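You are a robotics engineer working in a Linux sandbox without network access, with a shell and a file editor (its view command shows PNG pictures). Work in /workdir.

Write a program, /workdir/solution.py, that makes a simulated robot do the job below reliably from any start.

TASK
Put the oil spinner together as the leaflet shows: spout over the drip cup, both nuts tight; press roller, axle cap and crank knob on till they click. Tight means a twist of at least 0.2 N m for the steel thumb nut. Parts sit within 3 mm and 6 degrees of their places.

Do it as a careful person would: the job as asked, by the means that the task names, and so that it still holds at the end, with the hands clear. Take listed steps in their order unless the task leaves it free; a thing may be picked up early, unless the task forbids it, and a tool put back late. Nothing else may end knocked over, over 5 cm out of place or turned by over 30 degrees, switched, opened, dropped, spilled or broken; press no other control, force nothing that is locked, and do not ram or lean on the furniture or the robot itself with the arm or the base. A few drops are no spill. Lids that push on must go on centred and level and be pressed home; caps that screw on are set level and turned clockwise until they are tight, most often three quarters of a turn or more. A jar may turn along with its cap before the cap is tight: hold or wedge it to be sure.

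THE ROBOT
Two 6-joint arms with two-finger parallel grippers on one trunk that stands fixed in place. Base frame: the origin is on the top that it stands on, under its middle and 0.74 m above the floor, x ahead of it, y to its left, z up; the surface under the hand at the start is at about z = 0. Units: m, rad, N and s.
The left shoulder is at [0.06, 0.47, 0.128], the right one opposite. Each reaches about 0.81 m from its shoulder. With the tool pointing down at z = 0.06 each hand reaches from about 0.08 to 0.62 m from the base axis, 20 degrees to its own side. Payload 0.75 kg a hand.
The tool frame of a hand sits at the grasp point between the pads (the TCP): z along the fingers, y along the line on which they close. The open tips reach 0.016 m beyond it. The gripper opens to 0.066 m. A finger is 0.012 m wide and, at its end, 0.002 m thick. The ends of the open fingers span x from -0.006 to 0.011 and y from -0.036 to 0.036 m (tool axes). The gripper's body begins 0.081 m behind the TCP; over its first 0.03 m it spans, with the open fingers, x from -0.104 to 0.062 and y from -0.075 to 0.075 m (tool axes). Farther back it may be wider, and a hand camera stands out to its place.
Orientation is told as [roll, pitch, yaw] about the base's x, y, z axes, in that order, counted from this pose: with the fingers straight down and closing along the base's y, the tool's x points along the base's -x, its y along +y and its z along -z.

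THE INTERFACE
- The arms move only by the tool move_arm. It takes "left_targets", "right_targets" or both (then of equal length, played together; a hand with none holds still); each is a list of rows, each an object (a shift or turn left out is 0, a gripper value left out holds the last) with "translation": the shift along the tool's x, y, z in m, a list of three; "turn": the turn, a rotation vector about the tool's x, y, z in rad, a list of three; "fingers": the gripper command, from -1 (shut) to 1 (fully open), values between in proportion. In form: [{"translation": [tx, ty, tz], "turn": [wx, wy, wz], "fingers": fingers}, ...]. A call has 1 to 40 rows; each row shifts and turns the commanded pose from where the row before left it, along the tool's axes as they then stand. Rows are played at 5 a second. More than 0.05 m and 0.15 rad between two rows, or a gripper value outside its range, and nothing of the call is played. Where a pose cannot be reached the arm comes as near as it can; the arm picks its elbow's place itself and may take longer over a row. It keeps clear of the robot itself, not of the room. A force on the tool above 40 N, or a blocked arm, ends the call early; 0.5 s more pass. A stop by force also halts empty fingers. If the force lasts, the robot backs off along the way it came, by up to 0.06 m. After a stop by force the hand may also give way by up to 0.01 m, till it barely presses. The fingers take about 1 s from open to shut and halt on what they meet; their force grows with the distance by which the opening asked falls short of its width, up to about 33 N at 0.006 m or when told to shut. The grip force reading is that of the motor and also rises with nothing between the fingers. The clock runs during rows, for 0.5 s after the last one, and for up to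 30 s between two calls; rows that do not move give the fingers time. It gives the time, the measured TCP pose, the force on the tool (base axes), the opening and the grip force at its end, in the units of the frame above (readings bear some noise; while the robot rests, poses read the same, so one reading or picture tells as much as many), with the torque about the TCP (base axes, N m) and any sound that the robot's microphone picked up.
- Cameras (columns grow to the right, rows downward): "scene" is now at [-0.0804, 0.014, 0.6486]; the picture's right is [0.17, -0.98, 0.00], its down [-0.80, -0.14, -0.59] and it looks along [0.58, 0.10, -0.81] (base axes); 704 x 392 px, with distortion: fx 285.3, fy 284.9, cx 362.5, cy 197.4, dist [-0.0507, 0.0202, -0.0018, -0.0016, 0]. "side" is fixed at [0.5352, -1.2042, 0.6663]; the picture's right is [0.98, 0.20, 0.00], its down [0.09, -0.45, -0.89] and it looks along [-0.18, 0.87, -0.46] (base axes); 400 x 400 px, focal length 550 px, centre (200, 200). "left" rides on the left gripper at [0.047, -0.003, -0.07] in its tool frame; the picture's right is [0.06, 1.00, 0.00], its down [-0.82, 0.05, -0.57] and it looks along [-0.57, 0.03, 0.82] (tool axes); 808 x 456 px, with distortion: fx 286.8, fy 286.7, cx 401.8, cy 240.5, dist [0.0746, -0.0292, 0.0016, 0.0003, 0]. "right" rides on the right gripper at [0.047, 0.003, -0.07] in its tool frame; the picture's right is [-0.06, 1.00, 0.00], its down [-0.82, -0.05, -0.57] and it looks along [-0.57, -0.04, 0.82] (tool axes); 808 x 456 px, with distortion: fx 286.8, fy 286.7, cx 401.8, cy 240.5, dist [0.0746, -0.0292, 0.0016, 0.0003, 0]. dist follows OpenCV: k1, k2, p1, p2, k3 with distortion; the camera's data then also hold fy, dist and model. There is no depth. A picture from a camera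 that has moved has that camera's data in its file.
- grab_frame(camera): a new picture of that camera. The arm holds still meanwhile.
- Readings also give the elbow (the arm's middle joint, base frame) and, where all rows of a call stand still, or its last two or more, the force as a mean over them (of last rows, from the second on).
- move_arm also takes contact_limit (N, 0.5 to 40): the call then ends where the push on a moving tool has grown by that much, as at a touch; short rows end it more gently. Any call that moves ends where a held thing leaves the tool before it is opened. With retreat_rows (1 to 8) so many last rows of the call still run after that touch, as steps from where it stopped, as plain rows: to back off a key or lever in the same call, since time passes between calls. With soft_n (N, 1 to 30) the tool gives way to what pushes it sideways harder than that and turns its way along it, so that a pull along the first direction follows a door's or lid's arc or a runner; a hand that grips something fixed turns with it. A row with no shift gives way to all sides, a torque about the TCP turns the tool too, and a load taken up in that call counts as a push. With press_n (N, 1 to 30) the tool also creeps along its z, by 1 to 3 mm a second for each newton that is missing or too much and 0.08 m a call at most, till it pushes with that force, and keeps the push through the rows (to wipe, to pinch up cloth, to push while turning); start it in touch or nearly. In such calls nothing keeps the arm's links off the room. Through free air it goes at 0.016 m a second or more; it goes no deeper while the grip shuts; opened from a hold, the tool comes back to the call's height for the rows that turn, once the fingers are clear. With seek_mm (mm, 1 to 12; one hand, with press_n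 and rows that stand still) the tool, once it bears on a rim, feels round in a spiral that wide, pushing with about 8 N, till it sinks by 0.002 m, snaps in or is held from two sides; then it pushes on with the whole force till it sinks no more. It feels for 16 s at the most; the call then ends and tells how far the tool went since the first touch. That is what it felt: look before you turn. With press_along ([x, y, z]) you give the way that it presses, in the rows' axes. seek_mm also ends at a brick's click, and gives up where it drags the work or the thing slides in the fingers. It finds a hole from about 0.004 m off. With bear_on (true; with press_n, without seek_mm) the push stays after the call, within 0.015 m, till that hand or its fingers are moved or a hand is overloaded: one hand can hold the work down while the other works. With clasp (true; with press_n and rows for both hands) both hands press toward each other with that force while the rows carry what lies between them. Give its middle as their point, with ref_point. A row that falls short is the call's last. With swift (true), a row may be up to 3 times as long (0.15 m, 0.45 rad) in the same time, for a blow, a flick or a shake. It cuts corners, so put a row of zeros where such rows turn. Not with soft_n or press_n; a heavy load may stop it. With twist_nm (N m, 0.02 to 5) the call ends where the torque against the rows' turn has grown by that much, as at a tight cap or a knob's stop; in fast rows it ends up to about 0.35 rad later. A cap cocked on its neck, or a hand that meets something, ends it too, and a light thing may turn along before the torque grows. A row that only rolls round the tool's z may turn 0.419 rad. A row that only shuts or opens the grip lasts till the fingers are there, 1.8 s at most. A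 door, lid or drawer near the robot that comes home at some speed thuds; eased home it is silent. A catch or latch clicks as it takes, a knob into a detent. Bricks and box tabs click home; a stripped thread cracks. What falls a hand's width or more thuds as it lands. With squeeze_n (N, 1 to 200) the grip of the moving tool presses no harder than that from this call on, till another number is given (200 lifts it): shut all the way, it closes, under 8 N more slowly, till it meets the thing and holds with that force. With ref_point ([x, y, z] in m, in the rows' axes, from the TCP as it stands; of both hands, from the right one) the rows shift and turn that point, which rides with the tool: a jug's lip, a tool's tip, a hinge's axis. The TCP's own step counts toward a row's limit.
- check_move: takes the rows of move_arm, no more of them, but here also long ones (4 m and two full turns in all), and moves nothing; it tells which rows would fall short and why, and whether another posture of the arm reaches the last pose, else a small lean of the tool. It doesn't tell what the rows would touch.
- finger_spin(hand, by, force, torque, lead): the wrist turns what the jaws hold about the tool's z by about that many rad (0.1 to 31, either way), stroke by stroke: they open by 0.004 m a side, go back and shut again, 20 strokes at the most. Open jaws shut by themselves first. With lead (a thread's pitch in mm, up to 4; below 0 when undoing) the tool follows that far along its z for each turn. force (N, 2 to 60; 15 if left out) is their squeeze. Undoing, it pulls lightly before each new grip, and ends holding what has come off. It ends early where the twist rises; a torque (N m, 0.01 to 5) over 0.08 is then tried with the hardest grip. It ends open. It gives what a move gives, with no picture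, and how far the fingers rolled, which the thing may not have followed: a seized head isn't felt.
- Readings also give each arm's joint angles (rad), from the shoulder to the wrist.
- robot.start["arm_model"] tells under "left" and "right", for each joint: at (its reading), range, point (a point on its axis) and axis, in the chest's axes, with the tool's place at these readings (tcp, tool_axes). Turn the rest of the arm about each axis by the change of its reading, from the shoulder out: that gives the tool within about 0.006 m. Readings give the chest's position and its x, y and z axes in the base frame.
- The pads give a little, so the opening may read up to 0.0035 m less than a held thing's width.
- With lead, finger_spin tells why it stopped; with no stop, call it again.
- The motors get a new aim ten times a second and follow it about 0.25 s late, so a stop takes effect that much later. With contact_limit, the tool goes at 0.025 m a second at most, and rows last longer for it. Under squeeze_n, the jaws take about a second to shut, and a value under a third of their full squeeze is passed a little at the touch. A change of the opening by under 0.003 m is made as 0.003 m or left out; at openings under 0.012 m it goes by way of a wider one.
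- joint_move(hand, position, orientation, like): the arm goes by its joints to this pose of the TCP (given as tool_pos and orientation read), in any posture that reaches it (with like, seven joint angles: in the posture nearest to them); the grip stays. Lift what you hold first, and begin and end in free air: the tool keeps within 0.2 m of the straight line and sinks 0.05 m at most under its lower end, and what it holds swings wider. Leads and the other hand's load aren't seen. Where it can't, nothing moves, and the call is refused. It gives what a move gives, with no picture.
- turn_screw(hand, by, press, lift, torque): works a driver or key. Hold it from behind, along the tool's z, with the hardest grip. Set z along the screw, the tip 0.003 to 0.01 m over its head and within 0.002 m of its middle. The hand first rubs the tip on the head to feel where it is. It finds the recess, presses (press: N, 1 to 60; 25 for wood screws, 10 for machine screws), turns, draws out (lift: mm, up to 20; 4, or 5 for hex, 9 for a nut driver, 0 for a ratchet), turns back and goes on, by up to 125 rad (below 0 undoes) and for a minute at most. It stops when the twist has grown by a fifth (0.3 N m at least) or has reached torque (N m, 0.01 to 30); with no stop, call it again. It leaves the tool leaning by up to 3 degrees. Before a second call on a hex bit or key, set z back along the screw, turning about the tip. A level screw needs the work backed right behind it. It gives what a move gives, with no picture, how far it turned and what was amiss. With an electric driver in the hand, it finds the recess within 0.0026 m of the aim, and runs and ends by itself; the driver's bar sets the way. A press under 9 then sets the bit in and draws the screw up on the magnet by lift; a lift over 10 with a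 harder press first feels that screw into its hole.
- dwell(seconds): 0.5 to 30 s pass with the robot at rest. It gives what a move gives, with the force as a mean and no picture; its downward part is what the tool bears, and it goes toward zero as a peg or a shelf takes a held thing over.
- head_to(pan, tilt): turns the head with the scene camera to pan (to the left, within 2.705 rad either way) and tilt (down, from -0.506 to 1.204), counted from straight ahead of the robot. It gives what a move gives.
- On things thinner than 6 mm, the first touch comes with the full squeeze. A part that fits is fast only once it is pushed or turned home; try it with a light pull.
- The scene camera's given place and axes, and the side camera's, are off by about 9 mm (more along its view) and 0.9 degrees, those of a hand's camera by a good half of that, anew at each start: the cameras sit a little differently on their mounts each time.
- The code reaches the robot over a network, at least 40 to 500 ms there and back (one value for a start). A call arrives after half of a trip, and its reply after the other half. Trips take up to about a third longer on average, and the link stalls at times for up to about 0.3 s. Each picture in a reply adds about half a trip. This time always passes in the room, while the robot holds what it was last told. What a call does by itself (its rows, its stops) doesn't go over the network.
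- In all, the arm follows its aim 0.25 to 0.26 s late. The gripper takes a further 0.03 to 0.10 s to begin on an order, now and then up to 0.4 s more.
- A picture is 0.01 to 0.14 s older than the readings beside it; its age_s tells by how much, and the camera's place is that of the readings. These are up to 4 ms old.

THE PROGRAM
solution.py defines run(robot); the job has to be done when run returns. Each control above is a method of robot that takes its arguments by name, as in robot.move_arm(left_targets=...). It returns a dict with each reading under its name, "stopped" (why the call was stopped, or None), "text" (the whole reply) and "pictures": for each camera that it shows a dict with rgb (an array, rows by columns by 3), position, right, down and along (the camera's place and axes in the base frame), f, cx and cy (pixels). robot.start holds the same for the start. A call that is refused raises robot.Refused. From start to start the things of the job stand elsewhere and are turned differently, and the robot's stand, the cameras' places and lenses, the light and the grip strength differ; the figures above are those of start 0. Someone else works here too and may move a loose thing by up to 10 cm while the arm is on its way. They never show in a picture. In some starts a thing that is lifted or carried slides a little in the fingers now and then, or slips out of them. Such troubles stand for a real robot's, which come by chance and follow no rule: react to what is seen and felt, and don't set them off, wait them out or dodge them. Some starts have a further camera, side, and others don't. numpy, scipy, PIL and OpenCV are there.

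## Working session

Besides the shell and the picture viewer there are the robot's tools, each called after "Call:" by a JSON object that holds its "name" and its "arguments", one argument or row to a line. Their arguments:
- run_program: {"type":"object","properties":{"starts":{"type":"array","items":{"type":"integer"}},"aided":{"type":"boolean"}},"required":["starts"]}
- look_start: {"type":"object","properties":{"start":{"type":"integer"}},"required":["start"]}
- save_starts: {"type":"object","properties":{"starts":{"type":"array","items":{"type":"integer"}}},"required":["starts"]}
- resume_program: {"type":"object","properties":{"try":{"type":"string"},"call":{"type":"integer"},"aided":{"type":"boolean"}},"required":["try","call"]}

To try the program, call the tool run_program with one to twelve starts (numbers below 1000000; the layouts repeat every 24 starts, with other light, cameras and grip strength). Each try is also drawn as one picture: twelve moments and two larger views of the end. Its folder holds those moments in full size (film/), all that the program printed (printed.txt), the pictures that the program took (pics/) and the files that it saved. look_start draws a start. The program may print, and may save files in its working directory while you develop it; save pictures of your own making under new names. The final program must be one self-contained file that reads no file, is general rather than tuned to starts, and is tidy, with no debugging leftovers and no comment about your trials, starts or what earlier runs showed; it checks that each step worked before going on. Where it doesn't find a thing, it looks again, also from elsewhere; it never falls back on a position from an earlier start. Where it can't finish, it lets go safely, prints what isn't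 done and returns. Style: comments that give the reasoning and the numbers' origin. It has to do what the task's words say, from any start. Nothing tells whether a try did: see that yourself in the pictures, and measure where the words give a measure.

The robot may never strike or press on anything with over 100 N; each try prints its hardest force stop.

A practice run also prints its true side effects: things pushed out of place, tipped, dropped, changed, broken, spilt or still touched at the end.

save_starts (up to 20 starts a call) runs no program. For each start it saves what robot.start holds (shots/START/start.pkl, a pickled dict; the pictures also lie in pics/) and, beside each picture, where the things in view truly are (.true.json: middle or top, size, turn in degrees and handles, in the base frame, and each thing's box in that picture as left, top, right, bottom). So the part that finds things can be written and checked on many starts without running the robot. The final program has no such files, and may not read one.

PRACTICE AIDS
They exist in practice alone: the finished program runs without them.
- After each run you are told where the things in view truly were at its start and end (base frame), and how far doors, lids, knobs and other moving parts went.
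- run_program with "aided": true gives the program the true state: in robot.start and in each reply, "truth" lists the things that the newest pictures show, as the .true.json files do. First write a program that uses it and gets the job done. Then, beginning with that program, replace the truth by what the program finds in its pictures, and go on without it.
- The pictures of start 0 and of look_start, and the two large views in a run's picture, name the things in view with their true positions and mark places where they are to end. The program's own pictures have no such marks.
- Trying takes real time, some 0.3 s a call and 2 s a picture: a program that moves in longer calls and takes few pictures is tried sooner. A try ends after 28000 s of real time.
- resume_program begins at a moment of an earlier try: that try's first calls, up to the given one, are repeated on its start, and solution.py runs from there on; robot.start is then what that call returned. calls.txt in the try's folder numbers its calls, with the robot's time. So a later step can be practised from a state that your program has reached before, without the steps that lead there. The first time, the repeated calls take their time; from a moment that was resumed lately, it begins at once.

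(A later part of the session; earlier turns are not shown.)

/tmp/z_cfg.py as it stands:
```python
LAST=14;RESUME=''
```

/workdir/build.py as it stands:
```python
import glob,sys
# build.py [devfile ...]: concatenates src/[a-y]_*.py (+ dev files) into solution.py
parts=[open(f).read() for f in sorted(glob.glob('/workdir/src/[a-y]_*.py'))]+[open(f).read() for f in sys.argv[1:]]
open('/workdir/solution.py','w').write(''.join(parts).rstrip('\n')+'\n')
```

```bash
cd /workdir; ls; ls runs | tail -8; wc -l src/*.py dev/*; cat dev/sum.sh dev/mk.sh
```

```text
build.py
dev
pics
runs
shots
solution.py
src
start0
026_start0
026_start10
026_start5
026_start9
027_start0
027_start10
027_start5
027_start9
   115 src/a_head.py
   254 src/b_shapes.py
   160 src/c_vision.py
   230 src/d_find.py
   247 src/e_arm.py
   322 src/f_plan.py
   308 src/g_bench.py
   524 src/h_job.py
    28 dev/armfit.py
    12 dev/armfit2.py
    29 dev/armfit3.py
    39 dev/ba0.py
    26 dev/ba1.py
    34 dev/ba2.py
    25 dev/base0.py
    43 dev/base1.py
    35 dev/basetest.py
    22 dev/crops.py
    24 dev/findtest.py
    16 dev/fing.py
    46 dev/fing2.py
    20 dev/fitbase.py
    19 dev/fitbase2.py
    11 dev/hyst.py
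    22 dev/kin.py
     3 dev/mk.sh
    10 dev/mont.py
    26 dev/off.py
    37 dev/parts0.py
    32 dev/plantest.py
    11 dev/plotsteps.py
    21 dev/pv.py
    73 dev/shape.py
     3 dev/sum.sh
    13 dev/sweeps.py
    59 dev/track.py
     7 dev/up.py
    88 dev/vis.py
    62 dev/z_job.py
    15 dev/z_kp.py
    24 dev/z_note.py
    26 dev/z_nut.py
    35 dev/z_sweep.py
    28 dev/z_touch.py
    27 dev/z_twist.py
  3211 total
#!/bin/bash
# sum.sh run-dirs: the remarkable lines of each log
for d in "$@"; do echo "## $d $(grep '==== step' $d/log.txt | tail -1)"; awk '/==== step/{st=$3} /MISHAP|BLOCKED|SLIPPED|FORK|NOT SEATED|wide|Traceback|Error|   >>/ && !/torque grew|heard/ {print "  s" st ": " substr($0,1,170)}' $d/log.txt; done
#!/bin/bash
# mk.sh LAST [statefile]
cd /workdir; echo "LAST=$1;RESUME='$2'" > /tmp/z_cfg.py; python build.py dev/z_note.py /tmp/z_cfg.py dev/z_job.py && python -c "import solution"
```

```bash
cd /workdir; cat src/a_head.py src/b_shapes.py
```

```text
"""Puts the oil spinner together.

The leaflet's order: bush and cup, drum, basket, lid, two sleeves, bar, two nuts, wheel and roller, cap and knob.

The holes leave about half a millimetre of play, while the arms' readings are off by millimetres and degrees.
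So each arm first measures its own errors by looking at the spinner's base from several sides. After that every
part is measured by the hand's camera on the table, in the fingers and in its place, by fitting its outline
to the picture. A part that one grip cannot take all the way is set down and taken again, by either hand.

Frames are 4 x 4 matrices, in metres; shapes are given in millimetres.
"""
from dataclasses import dataclass, field
from functools import cached_property

import cv2
import numpy as np
from scipy.optimize import least_squares
from scipy.spatial import ConvexHull, cKDTree
from scipy.spatial.transform import Rotation

MM = 1e-3
DEG = np.pi / 180
EYE = np.eye(4)
X, Y, Z = 0, 1, 2


class Mishap(Exception):
    """A step went wrong in a way that looking again and starting it anew may mend."""


# ---------------------------------------------------------------- frames

def frame(turn=np.eye(3), place=(0, 0, 0)):
    result = np.eye(4)
    result[:3, :3], result[:3, 3] = turn, place
    return result


def shift(x=0.0, y=0.0, z=0.0):
    """A shift, or an array of them."""
    place = np.stack(np.broadcast_arrays(x, y, z), -1)
    result = np.tile(EYE, place.shape[:-1] + (1, 1))
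    result[..., :3, 3] = place
    return result


def spin(axis, angle):
    """A turn about a coordinate axis, or an array of them."""
    result = np.tile(EYE, np.shape(angle) + (1, 1))
    i, j = (axis + 1) % 3, (axis + 2) % 3
    result[..., i, i] = result[..., j, j] = np.cos(angle)
    result[..., j, i], result[..., i, j] = np.sin(angle), -np.sin(angle)
    return result


def nudge(step):
    """The frame of a rotation vector followed by a shift (six numbers)."""
    return frame(Rotation.from_rotvec(step[:3]).as_matrix(), step[3:])


def step_of(pose):
    """The inverse of nudge, also for an array of frames."""
    return np.concatenate([Rotation.from_matrix(pose[..., :3, :3]).as_rotvec(), pose[..., :3, 3]], -1)


def inv(pose):
    result = np.zeros_like(pose)
    result[..., :3, :3] = np.swapaxes(pose[..., :3, :3], -1, -2)
    result[..., :3, 3:] = -result[..., :3, :3] @ pose[..., :3, 3:]
    result[..., 3, 3] = 1
    return result


def apply(pose, points):
    """Points (n x 3, or a single one) carried by a frame or by each of an array of frames."""
    points = np.asarray(points, float)
    moved = np.atleast_2d(points) @ np.swapaxes(pose[..., :3, :3], -1, -2) + pose[..., None, :3, 3]
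    return moved[..., 0, :] if points.ndim == 1 else moved


def about(point, motion):
    """The motion, given in the room's axes, with its turn centred on the point."""
    return shift(*point) @ motion @ shift(*-np.asarray(point))


def length(vectors):
    return np.linalg.norm(vectors, axis=-1)


def unit(vectors):
    return vectors / (length(vectors)[..., None] + 1e-12)


def span(low, high, step):
    """Evenly spaced values with both ends, at most one step apart."""
    return np.linspace(low, high, max(int(np.ceil((high - low) / step - 1e-9)), 1) + 1)


def grid(*axes):
    return [values.ravel() for values in np.meshgrid(*axes, indexing="ij")]


def yaw_of(pose):
    return np.arctan2(pose[1, 0], pose[0, 0])


def flattened(pose):
    """The pose as it would stand on the table."""
    return shift(*pose[:2, 3]) @ spin(Z, yaw_of(pose))


def lean_of(pose):
    return np.arccos(np.clip(pose[2, 2], -1, 1))


# ---------------------------------------------------------------- shapes

def ring(radius, height, count):
    """Points of a level circle and its tangents."""
    angle = np.arange(count) * 2 * np.pi / count
    cos, sin, flat = np.cos(angle), np.sin(angle), np.zeros(count)
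    return np.c_[radius * cos, radius * sin, flat + height], np.c_[-sin, cos, flat]


def line(start, end, density):
    """Points of a straight edge and its tangents."""
    count = int(np.clip(length(end - start) * density, 3, 60))
    return np.linspace(start, end, count), np.tile(unit(end - start), (count, 1))


class Tube:
    """An upright cylinder, perhaps bored or tapered.

    edges names those that show well in pictures: t and b for the outer rims at top and bottom, i and j for
    the bore's, s for the two sides. A rounded rim shows further in, by the bevel.
    """

    def __init__(self, radius, bottom, top, edges="tsb", bore=0.0, foot=None, bevel=0.0, at=(0, 0, 0), turn=EYE):
        self.radius, self.bottom, self.top = radius * MM, bottom * MM, top * MM
        self.bore, self.bevel, self.foot = bore * MM, bevel * MM, (foot or radius) * MM
        self.edges, self.pose = edges, shift(*np.array(at) * MM) @ turn
        self.ball = np.array([0, 0, (top + bottom) / 2, np.hypot(radius, (top - bottom) / 2)]) * MM

    def outline(self, eye, density):
        rims = {"t": (self.radius - self.bevel, self.top - self.bevel), "i": (self.bore, self.top),
                "b": (self.foot - self.bevel, self.bottom + self.bevel), "j": (self.bore, self.bottom)}
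        found = [ring(radius, height, int(np.clip(2 * np.pi * radius * density, 12, 120)))
                 for key, (radius, height) in rims.items() if key in self.edges]
        level = self.foot + (self.radius - self.foot) * (eye[Z] - self.bottom) / (self.top - self.bottom)
        if "s" in self.edges and abs(level) < length(eye[:2]):
            for side in (-1, 1):
                angle = np.arctan2(eye[Y], eye[X]) + side * np.arccos(level / length(eye[:2]))
                out = np.array([np.cos(angle), np.sin(angle), 0])
                low, high = self.foot * out + [0, 0, self.bottom], self.radius * out + [0, 0, self.top]
                found.append(line(0.92 * low + 0.08 * high, 0.08 * low + 0.92 * high, density))
        return found

    def hides(self, eye, points):
        slack = 0.25 * MM + 1.2 * self.bevel    # keeps a shape from hiding its own edges
        ray = points - eye
        rise = np.where(abs(ray[:, Z]) < 1e-9, 1e-9, ray[:, Z])
        ends = np.sort([(self.bottom + slack - eye[Z]) / rise, (self.top - slack - eye[Z]) / rise], axis=0)
        first, last = np.maximum(ends[0], 0), np.minimum(ends[1], 1)
        nearest = np.clip(-(ray[:, :2] @ eye[:2]) / (length(ray[:, :2]) ** 2 + 1e-12), first, last)
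        at_first, at_last, closest = (length(eye[:2] + t[:, None] * ray[:, :2]) for t in (first, last, nearest))
        in_bore = np.maximum(at_first, at_last) < self.bore + slack if self.bore else False
        return (first < last) & (closest < min(self.radius, self.foot) - slack) & np.logical_not(in_bore)

    def surface(self, step):
        rings = [(np.interp(z, (self.bottom, self.top), (self.foot, self.radius)), z)
                 for z in span(self.bottom, self.top, step)]
        rings += [(radius, self.top) for radius in span(self.bore, self.radius, step)[:-1]]
        return np.vstack([ring(radius, z, max(int(2 * np.pi * radius / step), 6))[0] for radius, z in rings])


class Slab:
    """A plate with a convex plan, corners anticlockwise. Its edges are used short of the rounded corners."""

    def __init__(self, corners, bottom, top, edges="t", corner=2.0, pose=EYE):
        self.corners, self.bottom, self.top = np.array(corners) * MM, bottom * MM, top * MM
        self.edges, self.corner, self.pose = edges, corner * MM, pose
        self.ahead = unit(np.roll(self.corners, -1, 0) - self.corners)
        out = np.c_[self.ahead[:, Y], -self.ahead[:, X], np.zeros(len(corners))]
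        self.normals = np.vstack([out, (0, 0, 1), (0, 0, -1)])
        self.offsets = np.r_[(out[:, :2] * self.corners).sum(1), self.top, -self.bottom]
        middle = self.corners.mean(0)
        self.ball = np.r_[middle, self.top, length(self.corners - middle).max() + self.top - self.bottom]

    def outline(self, eye, density):
        starts = self.corners + self.corner * self.ahead
        ends = np.roll(self.corners, -1, 0) - self.corner * self.ahead
        return [line(np.r_[start, z], np.r_[end, z], density) for start, end in zip(starts, ends)
                for key, z in (("t", self.top), ("b", self.bottom)) if key in self.edges]

    def hides(self, eye, points):
        rate = (points - eye) @ self.normals.T + 1e-12
        crossing = (self.offsets - 0.3 * MM - self.normals @ eye) / rate
        return np.where(rate < 0, crossing, 0).max(1).clip(0) < np.where(rate > 0, crossing, 1).min(1).clip(None, 1)

    def surface(self, step):
        plan = np.column_stack(grid(*map(span, self.corners.min(0), self.corners.max(0), (step, step))))
        plan = plan[(plan @ self.normals[:-2, :2].T <= self.offsets[:-2] + 1e-6).all(1)]
        return np.vstack([np.c_[plan, np.full(len(plan), z)] for z in (self.bottom, self.top)])


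class Wire:
    """A straight edge that hides nothing."""

    pose, ball = EYE, np.zeros(4)

    def __init__(self, start, end):
        self.start, self.end = np.array(start) * MM, np.array(end) * MM

    def outline(self, eye, density):
        return [line(self.start, self.end, density)]

    def hides(self, eye, points):
        return np.zeros(len(points), bool)


class Body:
    """A rigid set of shapes. Each has a frame, and a ball (middle and radius) that encloses it."""

    def __init__(self, *shapes):
        self.shapes = [(shape, shape.pose) for shape in shapes]

    def joined(self, others):
        """This body with others, each given with its frame."""
        result = Body()
        result.shapes = self.shapes + [(shape, pose @ own) for body, pose in others for shape, own in body.shapes]
        return result

    def outline(self, eye, density):
        """The points of the edges that the eye sees, and their tangents."""
        found = [(apply(pose, points), tangents @ pose[:3, :3].T)
                 for (shape, pose), own_eye in zip(self.shapes, apply(self.backs, eye))
                 for points, tangents in shape.outline(own_eye, density)]
        points, tangents = (np.vstack(column) for column in zip(*found))
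        seen = ~self.hides(eye, points)
        return points[seen], tangents[seen]

    def hides(self, eye, points):
        hidden = np.zeros(len(points), bool)
        if self.shapes and len(points):
            to_balls = self.balls[:, :3] - eye
            in_line = unit(points - eye) @ to_balls.T > np.sqrt(abs(length(to_balls) ** 2 - self.balls[:, 3] ** 2))
            in_line |= length(to_balls) < self.balls[:, 3]
            for k in np.flatnonzero(in_line.any(0)):
                some, back = in_line[:, k], self.backs[k]
                hidden[some] |= self.shapes[k][0].hides(apply(back, eye), apply(back, points[some]))
        return hidden

    @cached_property
    def backs(self):
        return inv(np.array([pose for _, pose in self.shapes]))

    @cached_property
    def balls(self):
        return np.array([[*pose[:3, :3] @ shape.ball[:3] + pose[:3, 3], shape.ball[3]] for shape, pose in self.shapes])

    def surface(self, step):
        return np.vstack([apply(pose, shape.surface(step)) for shape, pose in self.shapes])

    @cached_property
    def cloud(self):
        """Points on the surface, closer together than a finger is wide."""
        return self.surface(7 * MM)


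def box(x0, x1, y0, y1):
    return [(x0, y0), (x1, y0), (x1, y1), (x0, y1)]


# ---------------------------------------------------------------- the parts

# All sizes were measured by fitting these shapes to close pictures of the parts. A part's frame lies under its
# axis as it stands. The base's frame lies under the centre pin, x towards the wheel's side, the cup towards -y.
POST, AXLE, CRANK, CUP_RING = 112.0, 51.4, 29.1, -108.4

BASE = Body(
    Slab([(-40, -141.8), (40, -141.8), (129.6, -50), (129.6, 59.7), (-129.6, 59.7), (-129.6, -50)], 0, 12.6, corner=12),
    Slab(box(-100.4, -43.7, -70.4, -45.7), 14, 14.1),                                   # label
    Tube(24.2, 14, 15.9, "t", at=(0, CUP_RING, 0)),
    Tube(42, 14, 47, ""), Tube(50, 47, 49.5, "t"),                                      # pedestal
    Tube(12.5, 49.5, 63.4, "t"), Tube(4, 63.4, 101, "s"),                               # collar and centre pin
    *[shape for side in (-1, 1) for shape in (
        Tube(8.5, 14, 107.2, "ts", at=(side * POST, 0, 0)),                             # post
        Tube(3.9, 107.2, 168, "s", at=(side * POST, 0, 0)),                             # its stud
        Tube(3.1, 29, 65, "s", at=(side * 10.2, -76.8, 0)))])                           # fork for the spout

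# The leaflet leans back from its foot edge (its frame, x away from the robot); its stand ends 193 mm behind.
LEAFLET = Body(Slab(box(0, 308, -210, 210), -1, 0, pose=shift(z=5 * MM) @ spin(Y, -59 * DEG)))
LEAFLET_DEPTH = 193 * MM

UPRIGHT, LYING, UPTURNED = 0.0, 90 * DEG, 180 * DEG
HEADINGS = np.arange(0, 360, 15) * DEG
AT_AXIS = tuple((0, 0, heading) for heading in HEADINGS)
AT_DRUM_WALL = tuple((69 * np.cos(a), 69 * np.sin(a), a + side * 90 * DEG) for a in HEADINGS for side in (-1, 1))
ACROSS_BAR = tuple((x, 0, heading) for x in (0, 20, -20) for heading in (0, 180 * DEG))


@dataclass(eq=False)
class Part:
    name: str
    body: Body                  # its first shape has the part's colour
    colour: str
    width: float                # mm between the pads
    floor: float                # mm above the part's foot that the fingertips go down to
    grips: tuple = AT_AXIS      # where in its plan the pads may close (mm), and the hand's heading there
    rests: tuple = (UPRIGHT,)   # the leans at which it can rest on the table, the usual one first
    mark: Body = None           # the detail that tells which way it faces
    turns: tuple = ()           # the turns that change nothing but the mark's place
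    is_round: bool = True       # whether its turn about its own axis is of no account
    squeeze: float = 200.0      # N; 200 is the gripper's full force
    pad: float = 4.0            # mm along the tool's x at which it is held; the pads' middle unless it has to spin

    @cached_property
    def height(self):
        return self.body.cloud[:, Z].max()

    @cached_property
    def radius(self):
        return length(self.body.cloud[:, :2]).max()

    @cached_property
    def face(self):
        """Points on the coloured shape."""
        return Body(self.body.shapes[0][0]).surface(max(self.radius / 8, 2.5 * MM))

    def resting(self, lean):
        """The part's frame as it rests with that lean, its middle over the origin."""
        pose = spin(Y, lean) @ shift(z=-self.height / 2)
        return shift(z=-apply(pose, self.body.cloud)[:, Z].min()) @ pose


ANY_YAW, HALF_TURN = spin(Z, np.arange(0, 360, 1.5) * DEG), spin(Z, np.r_[0, np.pi])
SPOUT = Tube(6, 72, 96, "ts", at=(0, 0, 8), turn=spin(X, 90 * DEG))
AXLE_PIN = Tube(4, 10, 41, "ts", bevel=0.5, at=(AXLE, 0, 0))
CRANK_PIN = Tube(3, 11.2, 25, "ts", bevel=0.5, at=(CRANK, 0, 0))


def end_over_end(height):
    return np.array([EYE, shift(z=height * MM) @ spin(Y, np.pi)])


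def push_on(name, radius, height, bevel, bore, colour, floor, rests=(UPRIGHT, LYING)):
    """A cylinder with a blind hole in its foot. The hood round the mark keeps grazing views of it from counting."""
    return Part(name, Body(Tube(radius, 0, height, bevel=bevel)), colour, 2 * radius, floor, rests=rests,
                mark=Body(Tube(bore, 0, 0.1, "b"), Tube(40, -3, 3, "", bore + 4.5)), turns=end_over_end(height))


BUSH = Part("bearing bush", Body(Tube(11, 0, 10, "tsbij", 4.45, bevel=0.2)), "white", 22, 2, rests=(UPRIGHT, LYING))
CUP = Part("drip cup", Body(Tube(25, 0, 28, "tib", 23.8, foot=20.85), Tube(20.8, 0, 2, "")), "yellow", 49, 14, squeeze=8)
DRUM = Part("drum", Body(Tube(70, 0, 80, "tis", 67.9), Tube(69, 0, 2, "", 13.3), Tube(16.5, 2, 13.1, "ti", 13.3), SPOUT),
            "steel", 2, 58, AT_DRUM_WALL, mark=Body(SPOUT), turns=ANY_YAW, is_round=False)
BASKET = Part("basket", Body(Tube(58, 0, 44.6, "tisb", 54.8), Tube(57, 0, 2, ""), Tube(9, 2, 44.6, "ts"),
                             Tube(4, 44.6, 96, "ts", bevel=0.5)), "orange", 8, 72)
LID = Part("lid", Body(Tube(15, 9.5, 21.3, "tsbi", 4.95, bevel=0.3), Tube(72, 6, 9, "t", 4.95), Tube(66, 0, 6, "", 64)),
           "black", 29.6, 11.5)
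SLEEVE = Part("spacer sleeve", Body(Tube(9, 0, 40, "tsbij", 4.45, bevel=0.2)), "black", 18, 22, rests=(UPRIGHT, LYING))
BAR = Part("bridge bar", Body(Slab(box(-128, 128, -18, 18), 0, 10, "tb", 3), AXLE_PIN,
                              *[Tube(radius, 9.9, 10, "t", at=(x, 0, 0)) for x, radius in ((-POST, 4.5), (0, 5.2), (POST, 4.5))]),
           "green", 36, 1.5, ACROSS_BAR, mark=Body(AXLE_PIN), turns=HALF_TURN, is_round=False)
NUT = Part("thumb nut", Body(Tube(12.6, 4, 14, "tsbi", 4.3), Tube(8, 0, 4, "", 4.3)), "steel", 25.2, 4, pad=0)
WHEEL = Part("hand wheel", Body(Tube(37.2, 0, 11.2, "t"), Tube(40, 2.6, 9.4, "tb"), Tube(9.9, 11.2, 22, "tis", 4.43), CRANK_PIN),
             "red", 19.8, 13, mark=Body(CRANK_PIN), turns=ANY_YAW, is_round=False)
ROLLER = push_on("drive roller", 11, 18, 0.3, 4, "blue", 5)
CAP = push_on("axle cap", 9, 13, 0.6, 4, "white", 3)
KNOB = push_on("crank knob", 9, 36, 0.6, 3.1, "tan", 16, rests=(LYING, UPRIGHT))
```

```bash
cd /workdir; cat src/h_job.py
```

```text
# ---------------------------------------------------------------- the job

@dataclass(eq=False)
class Step:
    """One part's place. Heights are those of its foot, in mm, in the host's frame (the base's if there is none)."""

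    part: Part
    x: float
    y: float
    seat: float          # where it comes to rest
    mouth: float         # where it first needs to be centred
    clear: float         # where it is well above what it goes onto
    host: Part = None
    clicks: bool = False

    @property
    def depth(self):
        return (self.mouth - self.seat) * MM

    @property
    def lift(self):
        return (self.clear - self.seat) * MM


STEPS = [
    Step(BUSH, 0, 0, 66, 101, 121),
    Step(CUP, 0, CUP_RING, 14, 18, 75),
    Step(DRUM, 0, 0, 50, 76, 118),
    Step(BASKET, 0, 0, 76, 101, 145),
    Step(LID, 0, 0, 48.5, 96, 115, BASKET),
    Step(SLEEVE, -POST, 0, 108, 168, 188),
    Step(SLEEVE, POST, 0, 108, 168, 188),
    Step(BAR, 0, 0, 148, 172, 191),
    Step(NUT, -POST, 0, 165.4, 168, 188),
    Step(NUT, POST, 0, 165.4, 168, 188),
    Step(WHEEL, AXLE, 0, 10, 41, 58, BAR),
    Step(ROLLER, 0, 0, 11, 24, 43, BAR, clicks=True),
    Step(CAP, AXLE, 0, 33, 41, 59, BAR, clicks=True),
    Step(KNOB, CRANK, 0, 11, 25, 45, WHEEL, clicks=True)]

HOVER = 3.5 * MM    # over a pin while the part is centred; heights are known to about 1.5 mm
NEARLY_DOWN = 6.5 * MM    # the arm trails its aim by up to 5 mm; a part that is let go falls the rest
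# Where to try next when a part lands on its pin's top. The chamfers catch it from 2 mm off.
SEARCH = [(0, 0), (0, 0)] + [(2 * MM * np.cos(a), 2 * MM * np.sin(a)) for a in np.array([0, 180, 90, 270]) * DEG]
PITCH, BAR_TOP = 1.25 * MM, 158 * MM    # of the studs' thread; where the nuts end
# Twists in N m: of a nut that meets the bar, of a tight one, and the most to give it.
SNUG, TIGHT, FIRM = 0.12, 0.21, 0.28
WRIST_FRICTION = 0.05                   # N m; what the last joint reads while it turns a loose nut
INSET = 3 * MM                          # from the tool's axis to the middle of the pads
ATTEMPTS = 7


@dataclass(eq=False)
class Load:
    """A part in the fingers. Frames are in the tool's frame."""

    part: Part
    pose: np.ndarray
    shown: np.ndarray = None    # the pose that fits its picture best, which is off a little but shows any slip
    support: float = 0.0        # of that fit


def slides_of(part):
    """The ways in which the part may move between the pads, in their frame."""
    if part is DRUM:    # a thin, curved wall also rolls and swivels
        roll, lean, swivel, z = grid(span(-4, 4, 1) * DEG, span(-6, 6, 3) * DEG, span(-7, 7, 1) * DEG, span(-2, 10, 1.5) * MM)
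        return shift(z=z) @ spin(X, roll) @ spin(Y, lean) @ spin(Z, swivel)
    lean, x, z = grid(span(-18, 18, 3) * DEG, span(-4.5, 4.5, 1.5) * MM, span(-3, 11, 1) * MM)
    return shift(x, 0, z) @ spin(Y, lean)


class Job(Bench):
    def __init__(self, robot):
        super().__init__(robot)
        self.failed = []        # tool poses at which something went wrong
        self.wrench = None      # the arm and the grasp that turn the latest nut

    def seat_of(self, step, fitted=None):
        """The part's frame when fitted, in the base's frame."""
        host = next((thing.pose for thing in fitted or self.fitted if thing.part is step.host), EYE)
        return host @ shift(step.x * MM, step.y * MM, step.seat * MM)

    def nearest(self, things, step, seat):
        return min((thing for thing in things if thing.part is step.part), default=None,
                   key=lambda thing: length(thing.middle - (self.base @ seat)[:3, 3]))

    # ------------------------------------------------------------ measuring

    def measure_grip(self, arm, view):
        """Notes how the part sits in the fingers just after they have shut on it.

        One picture tells the lean of a small part badly, so that is taken over from how it stood on the table.
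        The drum's thin wall rights itself between the pads, but the drum is large enough to show its lean.
        """
        held = arm.held
        pad, expected = view.tool @ shift(*pad_of(held.part)), view.tool @ held.pose
        if held.part is DRUM:
            pose = view.best_motion(DRUM.body, expected, pad @ slides_of(DRUM) @ inv(pad))
            found = fit([view], DRUM.body, pose, (2, 1, 5, 0.5, 1, 1), reach=4, expected=expected, pivot=pad)
        else:
            found = fit([view], held.part.body, expected, (0.2, 0.3, 0.5, 1.5, 0.7, 0.5), reach=9, pivot=pad)
        free = fit([view], held.part.body, found.pose, (3, 6, 3, 3, 1, 3), reach=4, pivot=pad)
        note("grip", held.part.name, found.support, found.count, step_of(inv(pad) @ found.pose @ inv(expected) @ pad) / np.repeat([DEG, MM], 3),
             "free", free.support, step_of(inv(pad) @ free.pose @ inv(found.pose) @ pad) / np.repeat([DEG, MM], 3))
        show(view, [(held.part.body, found.pose)])
        held.pose, held.shown, held.support = inv(view.tool) @ found.pose, inv(view.tool) @ free.pose, free.support

    def track_load(self, arm, view):
        """Brings the held part's pose up to date if it has slid in the fingers; gives the angle that it turned."""
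        held, body = arm.held, arm.held.part.body
        if arm.has_lost_load:
            raise Mishap(f"the {held.part.name} has left the fingers")
        pad, before = view.tool @ shift(*pad_of(held.part)), view.tool @ held.shown
        now = fit([view], body, before, (3, 6, 3, 3, 1, 3), reach=6, pivot=pad)
        if now.support < 0.8 * held.support:
            slid = view.best_motion(body, before, pad @ slides_of(held.part) @ inv(pad))
            other = fit([view], body, slid, (3, 3, 3, 2, 1, 2), reach=4, pivot=pad)
            note("   wide", now.support, other.support, step_of(inv(pad) @ other.pose @ inv(before) @ pad) / np.repeat([DEG, MM], 3))
            now = other if other.support > now.support + 0.12 else now
        points, pixels, normals = view.outline(body, before)
        moved = ((view.project(apply(inv(view.pose) @ now.pose @ inv(before), points)) - pixels) * normals).sum(1)
        note("slip?", held.part.name, now.support, np.sqrt(np.mean(moved ** 2)), step_of(inv(pad) @ now.pose @ inv(before) @ pad) / np.repeat([DEG, MM], 3), arm.opening / MM)
        if np.mean(moved ** 2) < 1.5 ** 2:    # pixels; the fit wanders by less when only the background changes
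            return 0.0
        note("SLIPPED")
        slide = inv(view.tool) @ now.pose @ inv(held.shown)
        held.pose, held.shown, held.support = slide @ held.pose, slide @ held.shown, now.support
        return length(step_of(slide)[:3])

    def measure_wheel(self, view, screen):
        """The wheel turns freely, so its crank pin is looked for anew."""
        wheel = next(thing for thing in self.fitted if thing.part is WHEEL)
        seen = Thing(WHEEL, self.base @ wheel.pose)
        orient(seen, [view], screen.joined(self.things(wheel)))
        note("wheel", seen.oriented, step_of(inv(self.base @ wheel.pose) @ seen.pose) / np.repeat([DEG, MM], 3))
        if seen.oriented:
            wheel.pose = inv(self.base) @ seen.pose

    def sight_fitted(self, view, step):
        """The latest fitted part as the view shows it: in its seat or higher up its pin. And how much higher."""
        thing = self.fitted[-1]
        self.track_base([view], Body())
        seat, others = self.base @ thing.pose, Body().joined(self.things(thing))
        pose = view.best_motion(step.part.body, seat, shift(z=span(-2 * MM, step.depth + 10 * MM, 0.5 * MM)), others)
        found = fit([view], step.part.body, pose, (1, 1, 0.01, 0.7, 0.7, 3), others, reach=4)
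        seen = Thing(step.part, found.pose, merit_of(view, step.part, found, others, LENIENT))
        note("seated", step.part.name, seen.merit, found.support, found.count, step_of(inv(seat) @ found.pose) / np.repeat([DEG, MM], 3))
        show(view, [(step.part.body, found.pose), (self.assembly(thing), self.base)])
        return seen, (inv(seat) @ found.pose)[Z, 3]

    # ------------------------------------------------------------ taking and putting down

    def take(self, thing, move, lift):
        arm, part = move.arm, thing.part
        self.approach(arm, thing.pose @ move.grasp, lift, open_for(part))
        self.measure(thing, arm.look())
        arm.glide(thing.pose @ move.grasp)
        self.measure(thing, arm.look())
        arm.settle(thing.pose @ move.grasp, pad_of(part), 1.5 * MM)
        arm.grip(0, squeeze_n=part.squeeze)
        note("gripped", part.name, arm.opening / MM, arm.reading("finger_force"))
        if not max(part.width / 2, part.width - 4) < arm.opening / MM < part.width + 2:
            raise Mishap(f"the fingers did not shut on the {part.name}")
        grip = inv(arm.pose) @ thing.pose
        self.loose.remove(thing)
        arm.held, arm.moves = Load(part, shift(y=-apply(grip @ move.grasp, pad_of(part))[Y]) @ grip), 0
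        self.measure_grip(arm, arm.look())
        arm.withdraw()

    def let_go(self, arm):
        arm.grip(open_for(arm.held.part))
        arm.held, arm.moves = None, 0
        arm.withdraw()

    def set_down(self, arm, target=None):
        """Puts the held part on the table, at the target or wherever it suits."""
        part, router = arm.held.part, Router.for_held(arm, self.failed)
        stop, grasp, price = router.cheapest_of([router.stop(target, self.room())] if target is not None else [])
        if not np.isfinite(price):
            stop, grasp, price = router.cheapest_of(router.spots(self.room(), part.rests))
        if not np.isfinite(price):
            raise Mishap(f"no place to put the {part.name} down")
        pose = stop.pose @ grasp @ arm.held.pose
        self.approach(arm, pose @ inv(arm.held.pose), stop.lift)
        self.track_load(arm, arm.look())
        arm.glide(shift(z=4 * MM) @ pose @ inv(arm.held.pose))
        arm.glide(shift(z=-1.5 * MM) @ pose @ inv(arm.held.pose), 0.2, free=False)
        self.loose.append(Thing(part, pose))
        self.let_go(arm)
        self.measure(self.loose[-1], arm.look())
        return self.loose[-1]

    def bring(self, thing, step):
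        """Gets the thing into a hand that can fit it; gives the last move."""
        for _ in range(4):
            if not thing.oriented:
                self.inspect(thing)
            room, router = self.room(thing), Router.for_loose(self.arms, thing, self.failed)
            seat = self.base @ self.seat_of(step)
            aside, rise = length((thing.pose - seat)[:2, 3]), (thing.pose - seat)[Z, 3]
            start = router.stop(thing.pose, room, max(lift_for(step.part), step.lift - rise) if aside < 5 * MM else None)
            move = router.first_move(start, self.goal_for(router, step, room, seat))
            if move is None:
                break
            note("move", thing.part.name, move.arm.side, move.final, np.arctan2(-(thing.pose @ move.grasp)[Z, X], -(thing.pose @ move.grasp)[Z, Z]) / DEG)
            self.take(thing, move, start.lift)
            if move.final:
                return move
            thing = self.set_down(move.arm, move.target)
        raise Mishap(f"no grip takes the {thing.part.name} to its place")

    def goal_for(self, router, step, room, seat):
        """The router's stop at the step's place. For a nut the grasps are priced by the strokes that they allow."""
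        extra = 0.0
        if step.part is NUT:
            arcs = np.array([[-np.diff(free_arc(arm, room, seat, grasp, open_for(NUT)))[0] if 0 <= tilt < 50 * DEG else 0.0
                              for grasp, tilt in zip(router.grasps[0], TILTS)] for arm in self.arms])
            extra = np.where(arcs > 0.7, 40 / (arcs + 0.01) + 25 * (TILTS != 0), np.inf)[:, None]
            extra -= extra.min()
        return router.stop(seat, room, step.lift, extra)

    def make_way(self):
        """Moves to free places those parts that the growing spinner would box in before their turn comes."""
        fitted, waiting = [], list(self.loose)
        for step in STEPS:
            seat = self.seat_of(step, fitted)
            thing = self.nearest(waiting, step, seat)
            if thing:
                waiting.remove(thing)
                spinner = [(BASE, self.base)] + [(other.part.body, self.base @ other.pose) for other in fitted]
                router = Router.for_loose(self.arms, thing, self.failed)
                later = self.room(things=spinner + [(other.part.body, other.pose) for other in waiting])
                price = router.cheapest_of([router.stop(thing.pose, later)])[2]
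                note("later", thing.part.name, price)
                if price > 4 and router.cheapest_of([router.stop(thing.pose, self.room(thing))])[2] < price - 1:
                    if not thing.oriented and thing.lean:
                        self.inspect(thing)
                    start = router.stop(thing.pose, self.room(thing))
                    goal = router.stop(self.base @ seat, self.room(things=spinner + self.things(thing)[1:]), step.lift)
                    move = router.first_move(start, goal, direct=False)
                    if move:
                        self.take(thing, move, start.lift)
                        waiting.append(self.set_down(move.arm, move.target))
                        waiting[-1].oriented = thing.oriented
            fitted.append(Thing(step.part, seat))

    # ------------------------------------------------------------ fitting

    def mount(self, arm, step, heading):
        """Centres the held part over its place and lowers it there."""
        held, part = arm.held, step.part

        def seat():
            return self.base @ self.seat_of(step) @ spin(Z, heading)

        def tool_at(height, aside=(0, 0)):
            return seat() @ shift(*aside, height) @ inv(held.pose)

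        def height():
            return (inv(seat()) @ arm.pose @ held.pose)[Z, 3]

        def measure():
            """Whether the hand's camera makes out the base past the part."""
            view = arm.look()
            if self.track_load(arm, view) > 8 * DEG:    # more than the way in was planned for
                raise Mishap(f"the {part.name} has turned in the fingers")
            screen = Body().joined([(part.body, view.tool @ held.pose)])
            seen = self.track_base([view], screen)
            if step.host is WHEEL:
                self.measure_wheel(view, screen)
            show(view, [(part.body, view.tool @ held.pose), (self.assembly(), self.base)])
            note("   off", step_of(inv(seat()) @ view.tool @ held.pose) / np.repeat([DEG, MM], 3))
            return seen

        self.approach(arm, tool_at(0), step.lift)
        if not measure() and self.spot_moved_base() is not None:
            raise Mishap("the base has been moved")
        # Aiming 9 mm down the pin presses with some 10 N if the part lands on top, which its grip still bears.
        # A part that has gone on trails that aim by up to 2.5 mm; one that has not stays on the pin's taper.
        entered = max(step.depth - 5.5 * MM, min(step.depth, 4 * MM))
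        for aside in SEARCH:
            arm.glide(tool_at(step.depth + HOVER, aside), 0.3)
            measure()
            miss = arm.settle(tool_at(step.depth + HOVER, aside), held.pose[:3, 3], 0.7 * MM, (2 if part.is_round else 0.3) * DEG)
            note("settled", miss / MM, (height() - step.depth) / MM)
            arm.glide(tool_at(max(step.depth - 9 * MM, -2 * MM), aside), 0.15, free=False)
            note("in", (height() - step.depth) / MM, step_of(inv(seat()) @ arm.pose @ held.pose) / np.repeat([DEG, MM], 3), arm.reading("contact_force"))
            if height() < entered:
                break
            note("BLOCKED")
            arm.glide(tool_at(step.depth + 3 * HOVER, aside), 0.3)
        else:
            raise Mishap(f"the {part.name} does not go onto its pin")
        if step.depth > 8 * MM:
            arm.glide(tool_at(0), 0.2, free=False)
            note("down", step_of(inv(seat()) @ arm.pose @ held.pose) / np.repeat([DEG, MM], 3), arm.reading("contact_force"))
        # The fork leaves the spout two degrees either way, and holds it 13 mm up if it lands on a prong.
        for turn in np.array([3, -3, 6, -6, 9, -9]) * DEG:
            if part is DRUM and height() > NEARLY_DOWN:
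                note("FORK", turn / DEG)
                arm.glide(tool_at(18 * MM), 0.3, free=False)
                heading = turn
                arm.glide(tool_at(18 * MM), 0.2, free=False)
                arm.glide(tool_at(0), 0.2, free=False)
        if height() > NEARLY_DOWN:
            raise Mishap(f"the {part.name} does not go all the way down")
        if step.clicks:
            self.press(arm, tool_at(0))

    def press(self, arm, home):
        """Aims deeper and deeper below the home pose until the part clicks; the wrist is kept from giving way."""
        wish = home
        while "snap" not in self.link.heard:
            if arm.reading("contact_force")[Z] > 34 or (home - wish)[Z, 3] > 60 * MM or self.link.reply["stopped"]:
                raise Mishap(f"the {arm.held.part.name} does not click")
            righting = nudge(np.r_[0.5 * step_of(home @ inv(arm.pose))[:3], 0, 0, -4 * MM])
            wish = about(apply(wish @ arm.held.pose, (0, 0, 0)), righting) @ wish
            arm.drive(arm.solve(wish)[0], free=False)
            note("press", (home - wish)[Z, 3] / MM, step_of(inv(home @ arm.held.pose) @ arm.pose @ arm.held.pose) / np.repeat([DEG, MM], 3), arm.reading("contact_force"))
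        arm.drive(arm.solve(home)[0], free=False)

    def tighten(self, step):
        """Screws the latest nut down in strokes, whether it has just been set on or has been let go half way."""
        (arm, grasp), nut, opening = self.wrench, self.fitted[-1], open_for(NUT)
        upright = grasp[Z, Z] < -0.999
        high, low = free_arc(arm, self.room(nut), self.base @ self.seat_of(step), grasp, opening)
        if high - low < 0.65:
            raise Mishap("there is no room to turn the nut")

        def hand(heading, rise=0.0, inset=0.0):
            return self.base @ nut.pose @ spin(Z, heading) @ shift(z=rise) @ grasp @ shift(-inset)

        def heading():
            return low - 0.2 + (yaw_of(inv(self.base @ nut.pose) @ arm.pose @ inv(grasp)) - low + 0.2) % (2 * np.pi)

        def swing(end, rate, rise=0.0, inset=0.0):
            start = heading()
            path = arm.solve(hand(start + eased(int(abs(end - start) / rate) + 2) * (end - start), rise, inset))[0]
            if upright and not rise:    # only the last joint has to move
                path = np.c_[np.tile(arm.angles[:5], (len(path), 1)), path[:, 5]]
            return path

        def turns_left():
            return (nut.pose[Z, 3] - BAR_TOP) / PITCH

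        def twist():
            """Only the torque about the tool's own axis is free of the other joints' friction."""
            axis = arm.pose[:3, Z]
            return (-axis @ arm.reading("wrist_torque") - WRIST_FRICTION) / -axis[Z]

        def regrip(room_needed, inset=0.0):
            arm.grip(opening)
            if heading() - low < room_needed and upright:
                arm.drive(swing(high, 0.4))
            elif heading() - low < room_needed:
                arm.drive(np.vstack([arm.straight(hand(heading(), 18 * MM)), swing(high, 0.13, 18 * MM)]))
                arm.glide(hand(high), 0.3)
            miss = arm.settle(hand(min(heading(), high), inset=inset), pad_of(NUT), 0.7 * MM, 4 * DEG)
            arm.grip(0)
            note("   regrip", miss / MM, arm.opening / MM, arm.reading("wrist_torque"))
            if abs(arm.opening / MM - NUT.width) > 3:
                raise Mishap("the fingers did not shut on the nut")

        def stroke(turn, rise=0.0):
            """Whether the nut has met resistance."""
            start = heading()
            path = swing(max(start - turn, low), 0.4 if upright and turn > 1 and not rise else 0.12, rise)
            stopped = arm.drive(path, free=False, twist_nm=SNUG)["stopped"]
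            nut.pose[Z, 3] = max(nut.pose[Z, 3] - (start - heading()) / (2 * np.pi) * PITCH, BAR_TOP)
            note("stroke", start - heading(), turns_left(), (stopped or "")[:50], twist(), arm.reading("wrist_torque"), arm.reading("contact_force"),
                 step_of(inv(hand(heading())) @ arm.pose) / np.repeat([DEG, MM], 3), arm.opening / MM)
            return bool(stopped) or twist() > SNUG

        def wring():
            """Turns on in small steps, over one of the nut's twelve flats at most; gives the greatest twist.

            The pads slip at about 0.26 N m, and then the nut rolls along them. So it is held in their middle.
            """
            regrip(0.6, INSET)
            start, most = heading(), 0.0
            for turn in span(0.075, 0.6, 0.075):
                arm.drive(swing(start - turn, 0.1, inset=INSET), free=False)
                note("   wring", start - heading(), twist(), arm.reading("wrist_torque"), arm.reading("contact_force"), step_of(inv(hand(heading(), inset=INSET)) @ arm.pose)[3:] / MM, arm.opening / MM)
                slipping, most = twist() < most + 0.01, max(twist(), most)
                if most > FIRM or (slipping and most > TIGHT + 0.03):
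                    break
            return most

        if arm.held:
            arm.held = None
            stroke(3.0, -3 * MM)    # pressing lightly, for the thread to catch
        else:
            self.approach(arm, hand(high), step.lift, opening)
            self.track_base([arm.look()], Body())
            arm.glide(hand(high), 0.3)
            regrip(0)
        # The last third of a turn is made in short strokes. The thread may have caught up to two turns late.
        wrings = []
        for _ in range(int(turns_left() * 2 * np.pi / (high - low)) + 40):
            if heading() - low < 0.3:
                regrip(0.3)
            if stroke(max((turns_left() - 0.35) * 2 * np.pi, 0.5)):
                for _ in range(2 if turns_left() < 1 else 0):
                    wrings.append(wring())
                    if wrings[-1] > FIRM or sum(most > TIGHT for most in wrings) > 1:
                        arm.grip(opening)
                        return arm.withdraw()
                regrip(0.6)
        raise Mishap("the nut does not get tight")

    def place(self, step):
        """Fetches the step's part and puts it in its place; a nut is screwed down, too."""
        part, seat = step.part, self.base @ self.seat_of(step)
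        self.recount()
        thing = self.nearest(self.loose, step, self.seat_of(step))
        if thing is None:
            raise Mishap(f"the {part.name} is nowhere to be seen")
        move = self.bring(thing, step)
        arm, heading = move.arm, 0.0
        if part is NUT:
            self.wrench = arm, spin(Z, -yaw_of(move.grasp @ DOWNWARD)) @ move.grasp
            heading = free_arc(arm, self.room(), seat, self.wrench[1], open_for(NUT))[0] - yaw_of(move.grasp @ DOWNWARD)
        elif part.is_round:
            router = Router.for_held(arm, self.failed)
            _, grasp, price = router.cheapest_of([router.stop(seat, self.room(), step.lift)])
            if not np.isfinite(price):
                raise Mishap(f"the {part.name} cannot be fitted with this grip")
            heading = yaw_of(grasp @ arm.held.pose)
        self.link.heard = ""
        try:
            self.mount(arm, step, heading)
        except Mishap:
            if arm.errand and arm.has_lost_load:    # it may have dropped onto its pin; the check will tell
                self.fitted.append(Thing(part, self.seat_of(step)))
            raise
        self.fitted.append(Thing(part, self.seat_of(step)))
        if part is NUT:
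            self.tighten(step)
        else:
            self.let_go(arm)
        return arm

    def check(self, step, view=None):
        """Makes sure that the part sits in its place; else it counts as a loose one again."""
        thing, sights = self.fitted[-1], []
        placed = Thing(step.part, self.base @ thing.pose)
        for _ in range(3):
            view = view or self.look_closely(placed, step.part.body, EYE[None], self.around(thing))
            sights.append(self.sight_fitted(view, step))
            seen, rise = sights[-1]
            if seen.merit > 0.8 * CONVINCING and rise < 3.5 * MM:    # heights are seen to about 2.5 mm
                break
            view = None
        else:
            note("NOT SEATED")
            self.fitted.pop()
            seen, rise = max(sights, key=lambda sight: sight[0].merit)
            if seen.merit > CONVINCING:
                self.loose.append(seen)
            self.last_seen, self.tumbled = seen.middle, True
            raise Mishap(f"the {step.part.name} does not sit in its place")
        if step.part is DRUM:
            view = self.look_closely(placed, DRUM.mark, EYE[None], self.around(thing))
            orient(placed, [view], self.around(thing))
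            note("drum yaw", placed.oriented, step_of(inv(self.base @ thing.pose) @ placed.pose) / np.repeat([DEG, MM], 3))
            if placed.oriented and abs(yaw_of(inv(self.base) @ placed.pose)) > 12 * DEG:    # beside the fork
                self.fitted.pop()
                self.loose.append(placed)
                raise Mishap("the spout is not over the cup")

    def do(self, step):
        """Does the step, or what is left of it."""
        if len(self.fitted) > STEPS.index(step):
            self.check(step)
            if step.part is NUT:
                self.tighten(step)
                self.check(step)
            elif step.clicks and "snap" not in self.link.heard:
                self.loose.append(Thing(step.part, self.base @ self.fitted.pop().pose))
        if len(self.fitted) == STEPS.index(step):
            self.check(step, self.place(step).look())
        if step.part is NUT:    # the twist may have shifted the base
            self.follow_base()

    # ------------------------------------------------------------ when things go wrong

    def recount(self):
        """Searches for the parts that are neither fitted nor known to lie somewhere."""
        missing = [step.part for step in STEPS]
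        for thing in self.loose + self.fitted:
            missing.remove(thing.part)
        if missing:
            self.search(missing)

    def recover(self):
        """Gets both hands empty and up in the free air, and makes sure where the base is."""
        for arm in self.arms:
            if arm.has_lost_load:
                self.last_seen, self.tumbled, arm.held = arm.pose[:3, 3], True, None
            if arm.errand:
                self.failed.append(arm.errand[0])
                if not arm.held:
                    arm.grip(min(max(arm.opening + 2 * PLAY, 40 * MM), FULL_OPENING))
                arm.withdraw(free=False)
        if self.base is not None:
            self.go_home()
        if self.head is not None:
            self.follow_base()
        for arm in self.arms:
            if arm.held:
                thing = self.set_down(arm)
                thing.oriented = thing.part.mark is None

    def persist(self, action, *arguments):
        for attempt in range(ATTEMPTS):
            try:
                if attempt:
                    self.recover()
                return action(*arguments)
            except Mishap as mishap:
                print(f"Trouble: {mishap}.")
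                note("MISHAP", mishap)
        raise Mishap(f"it went wrong {ATTEMPTS} times")
```

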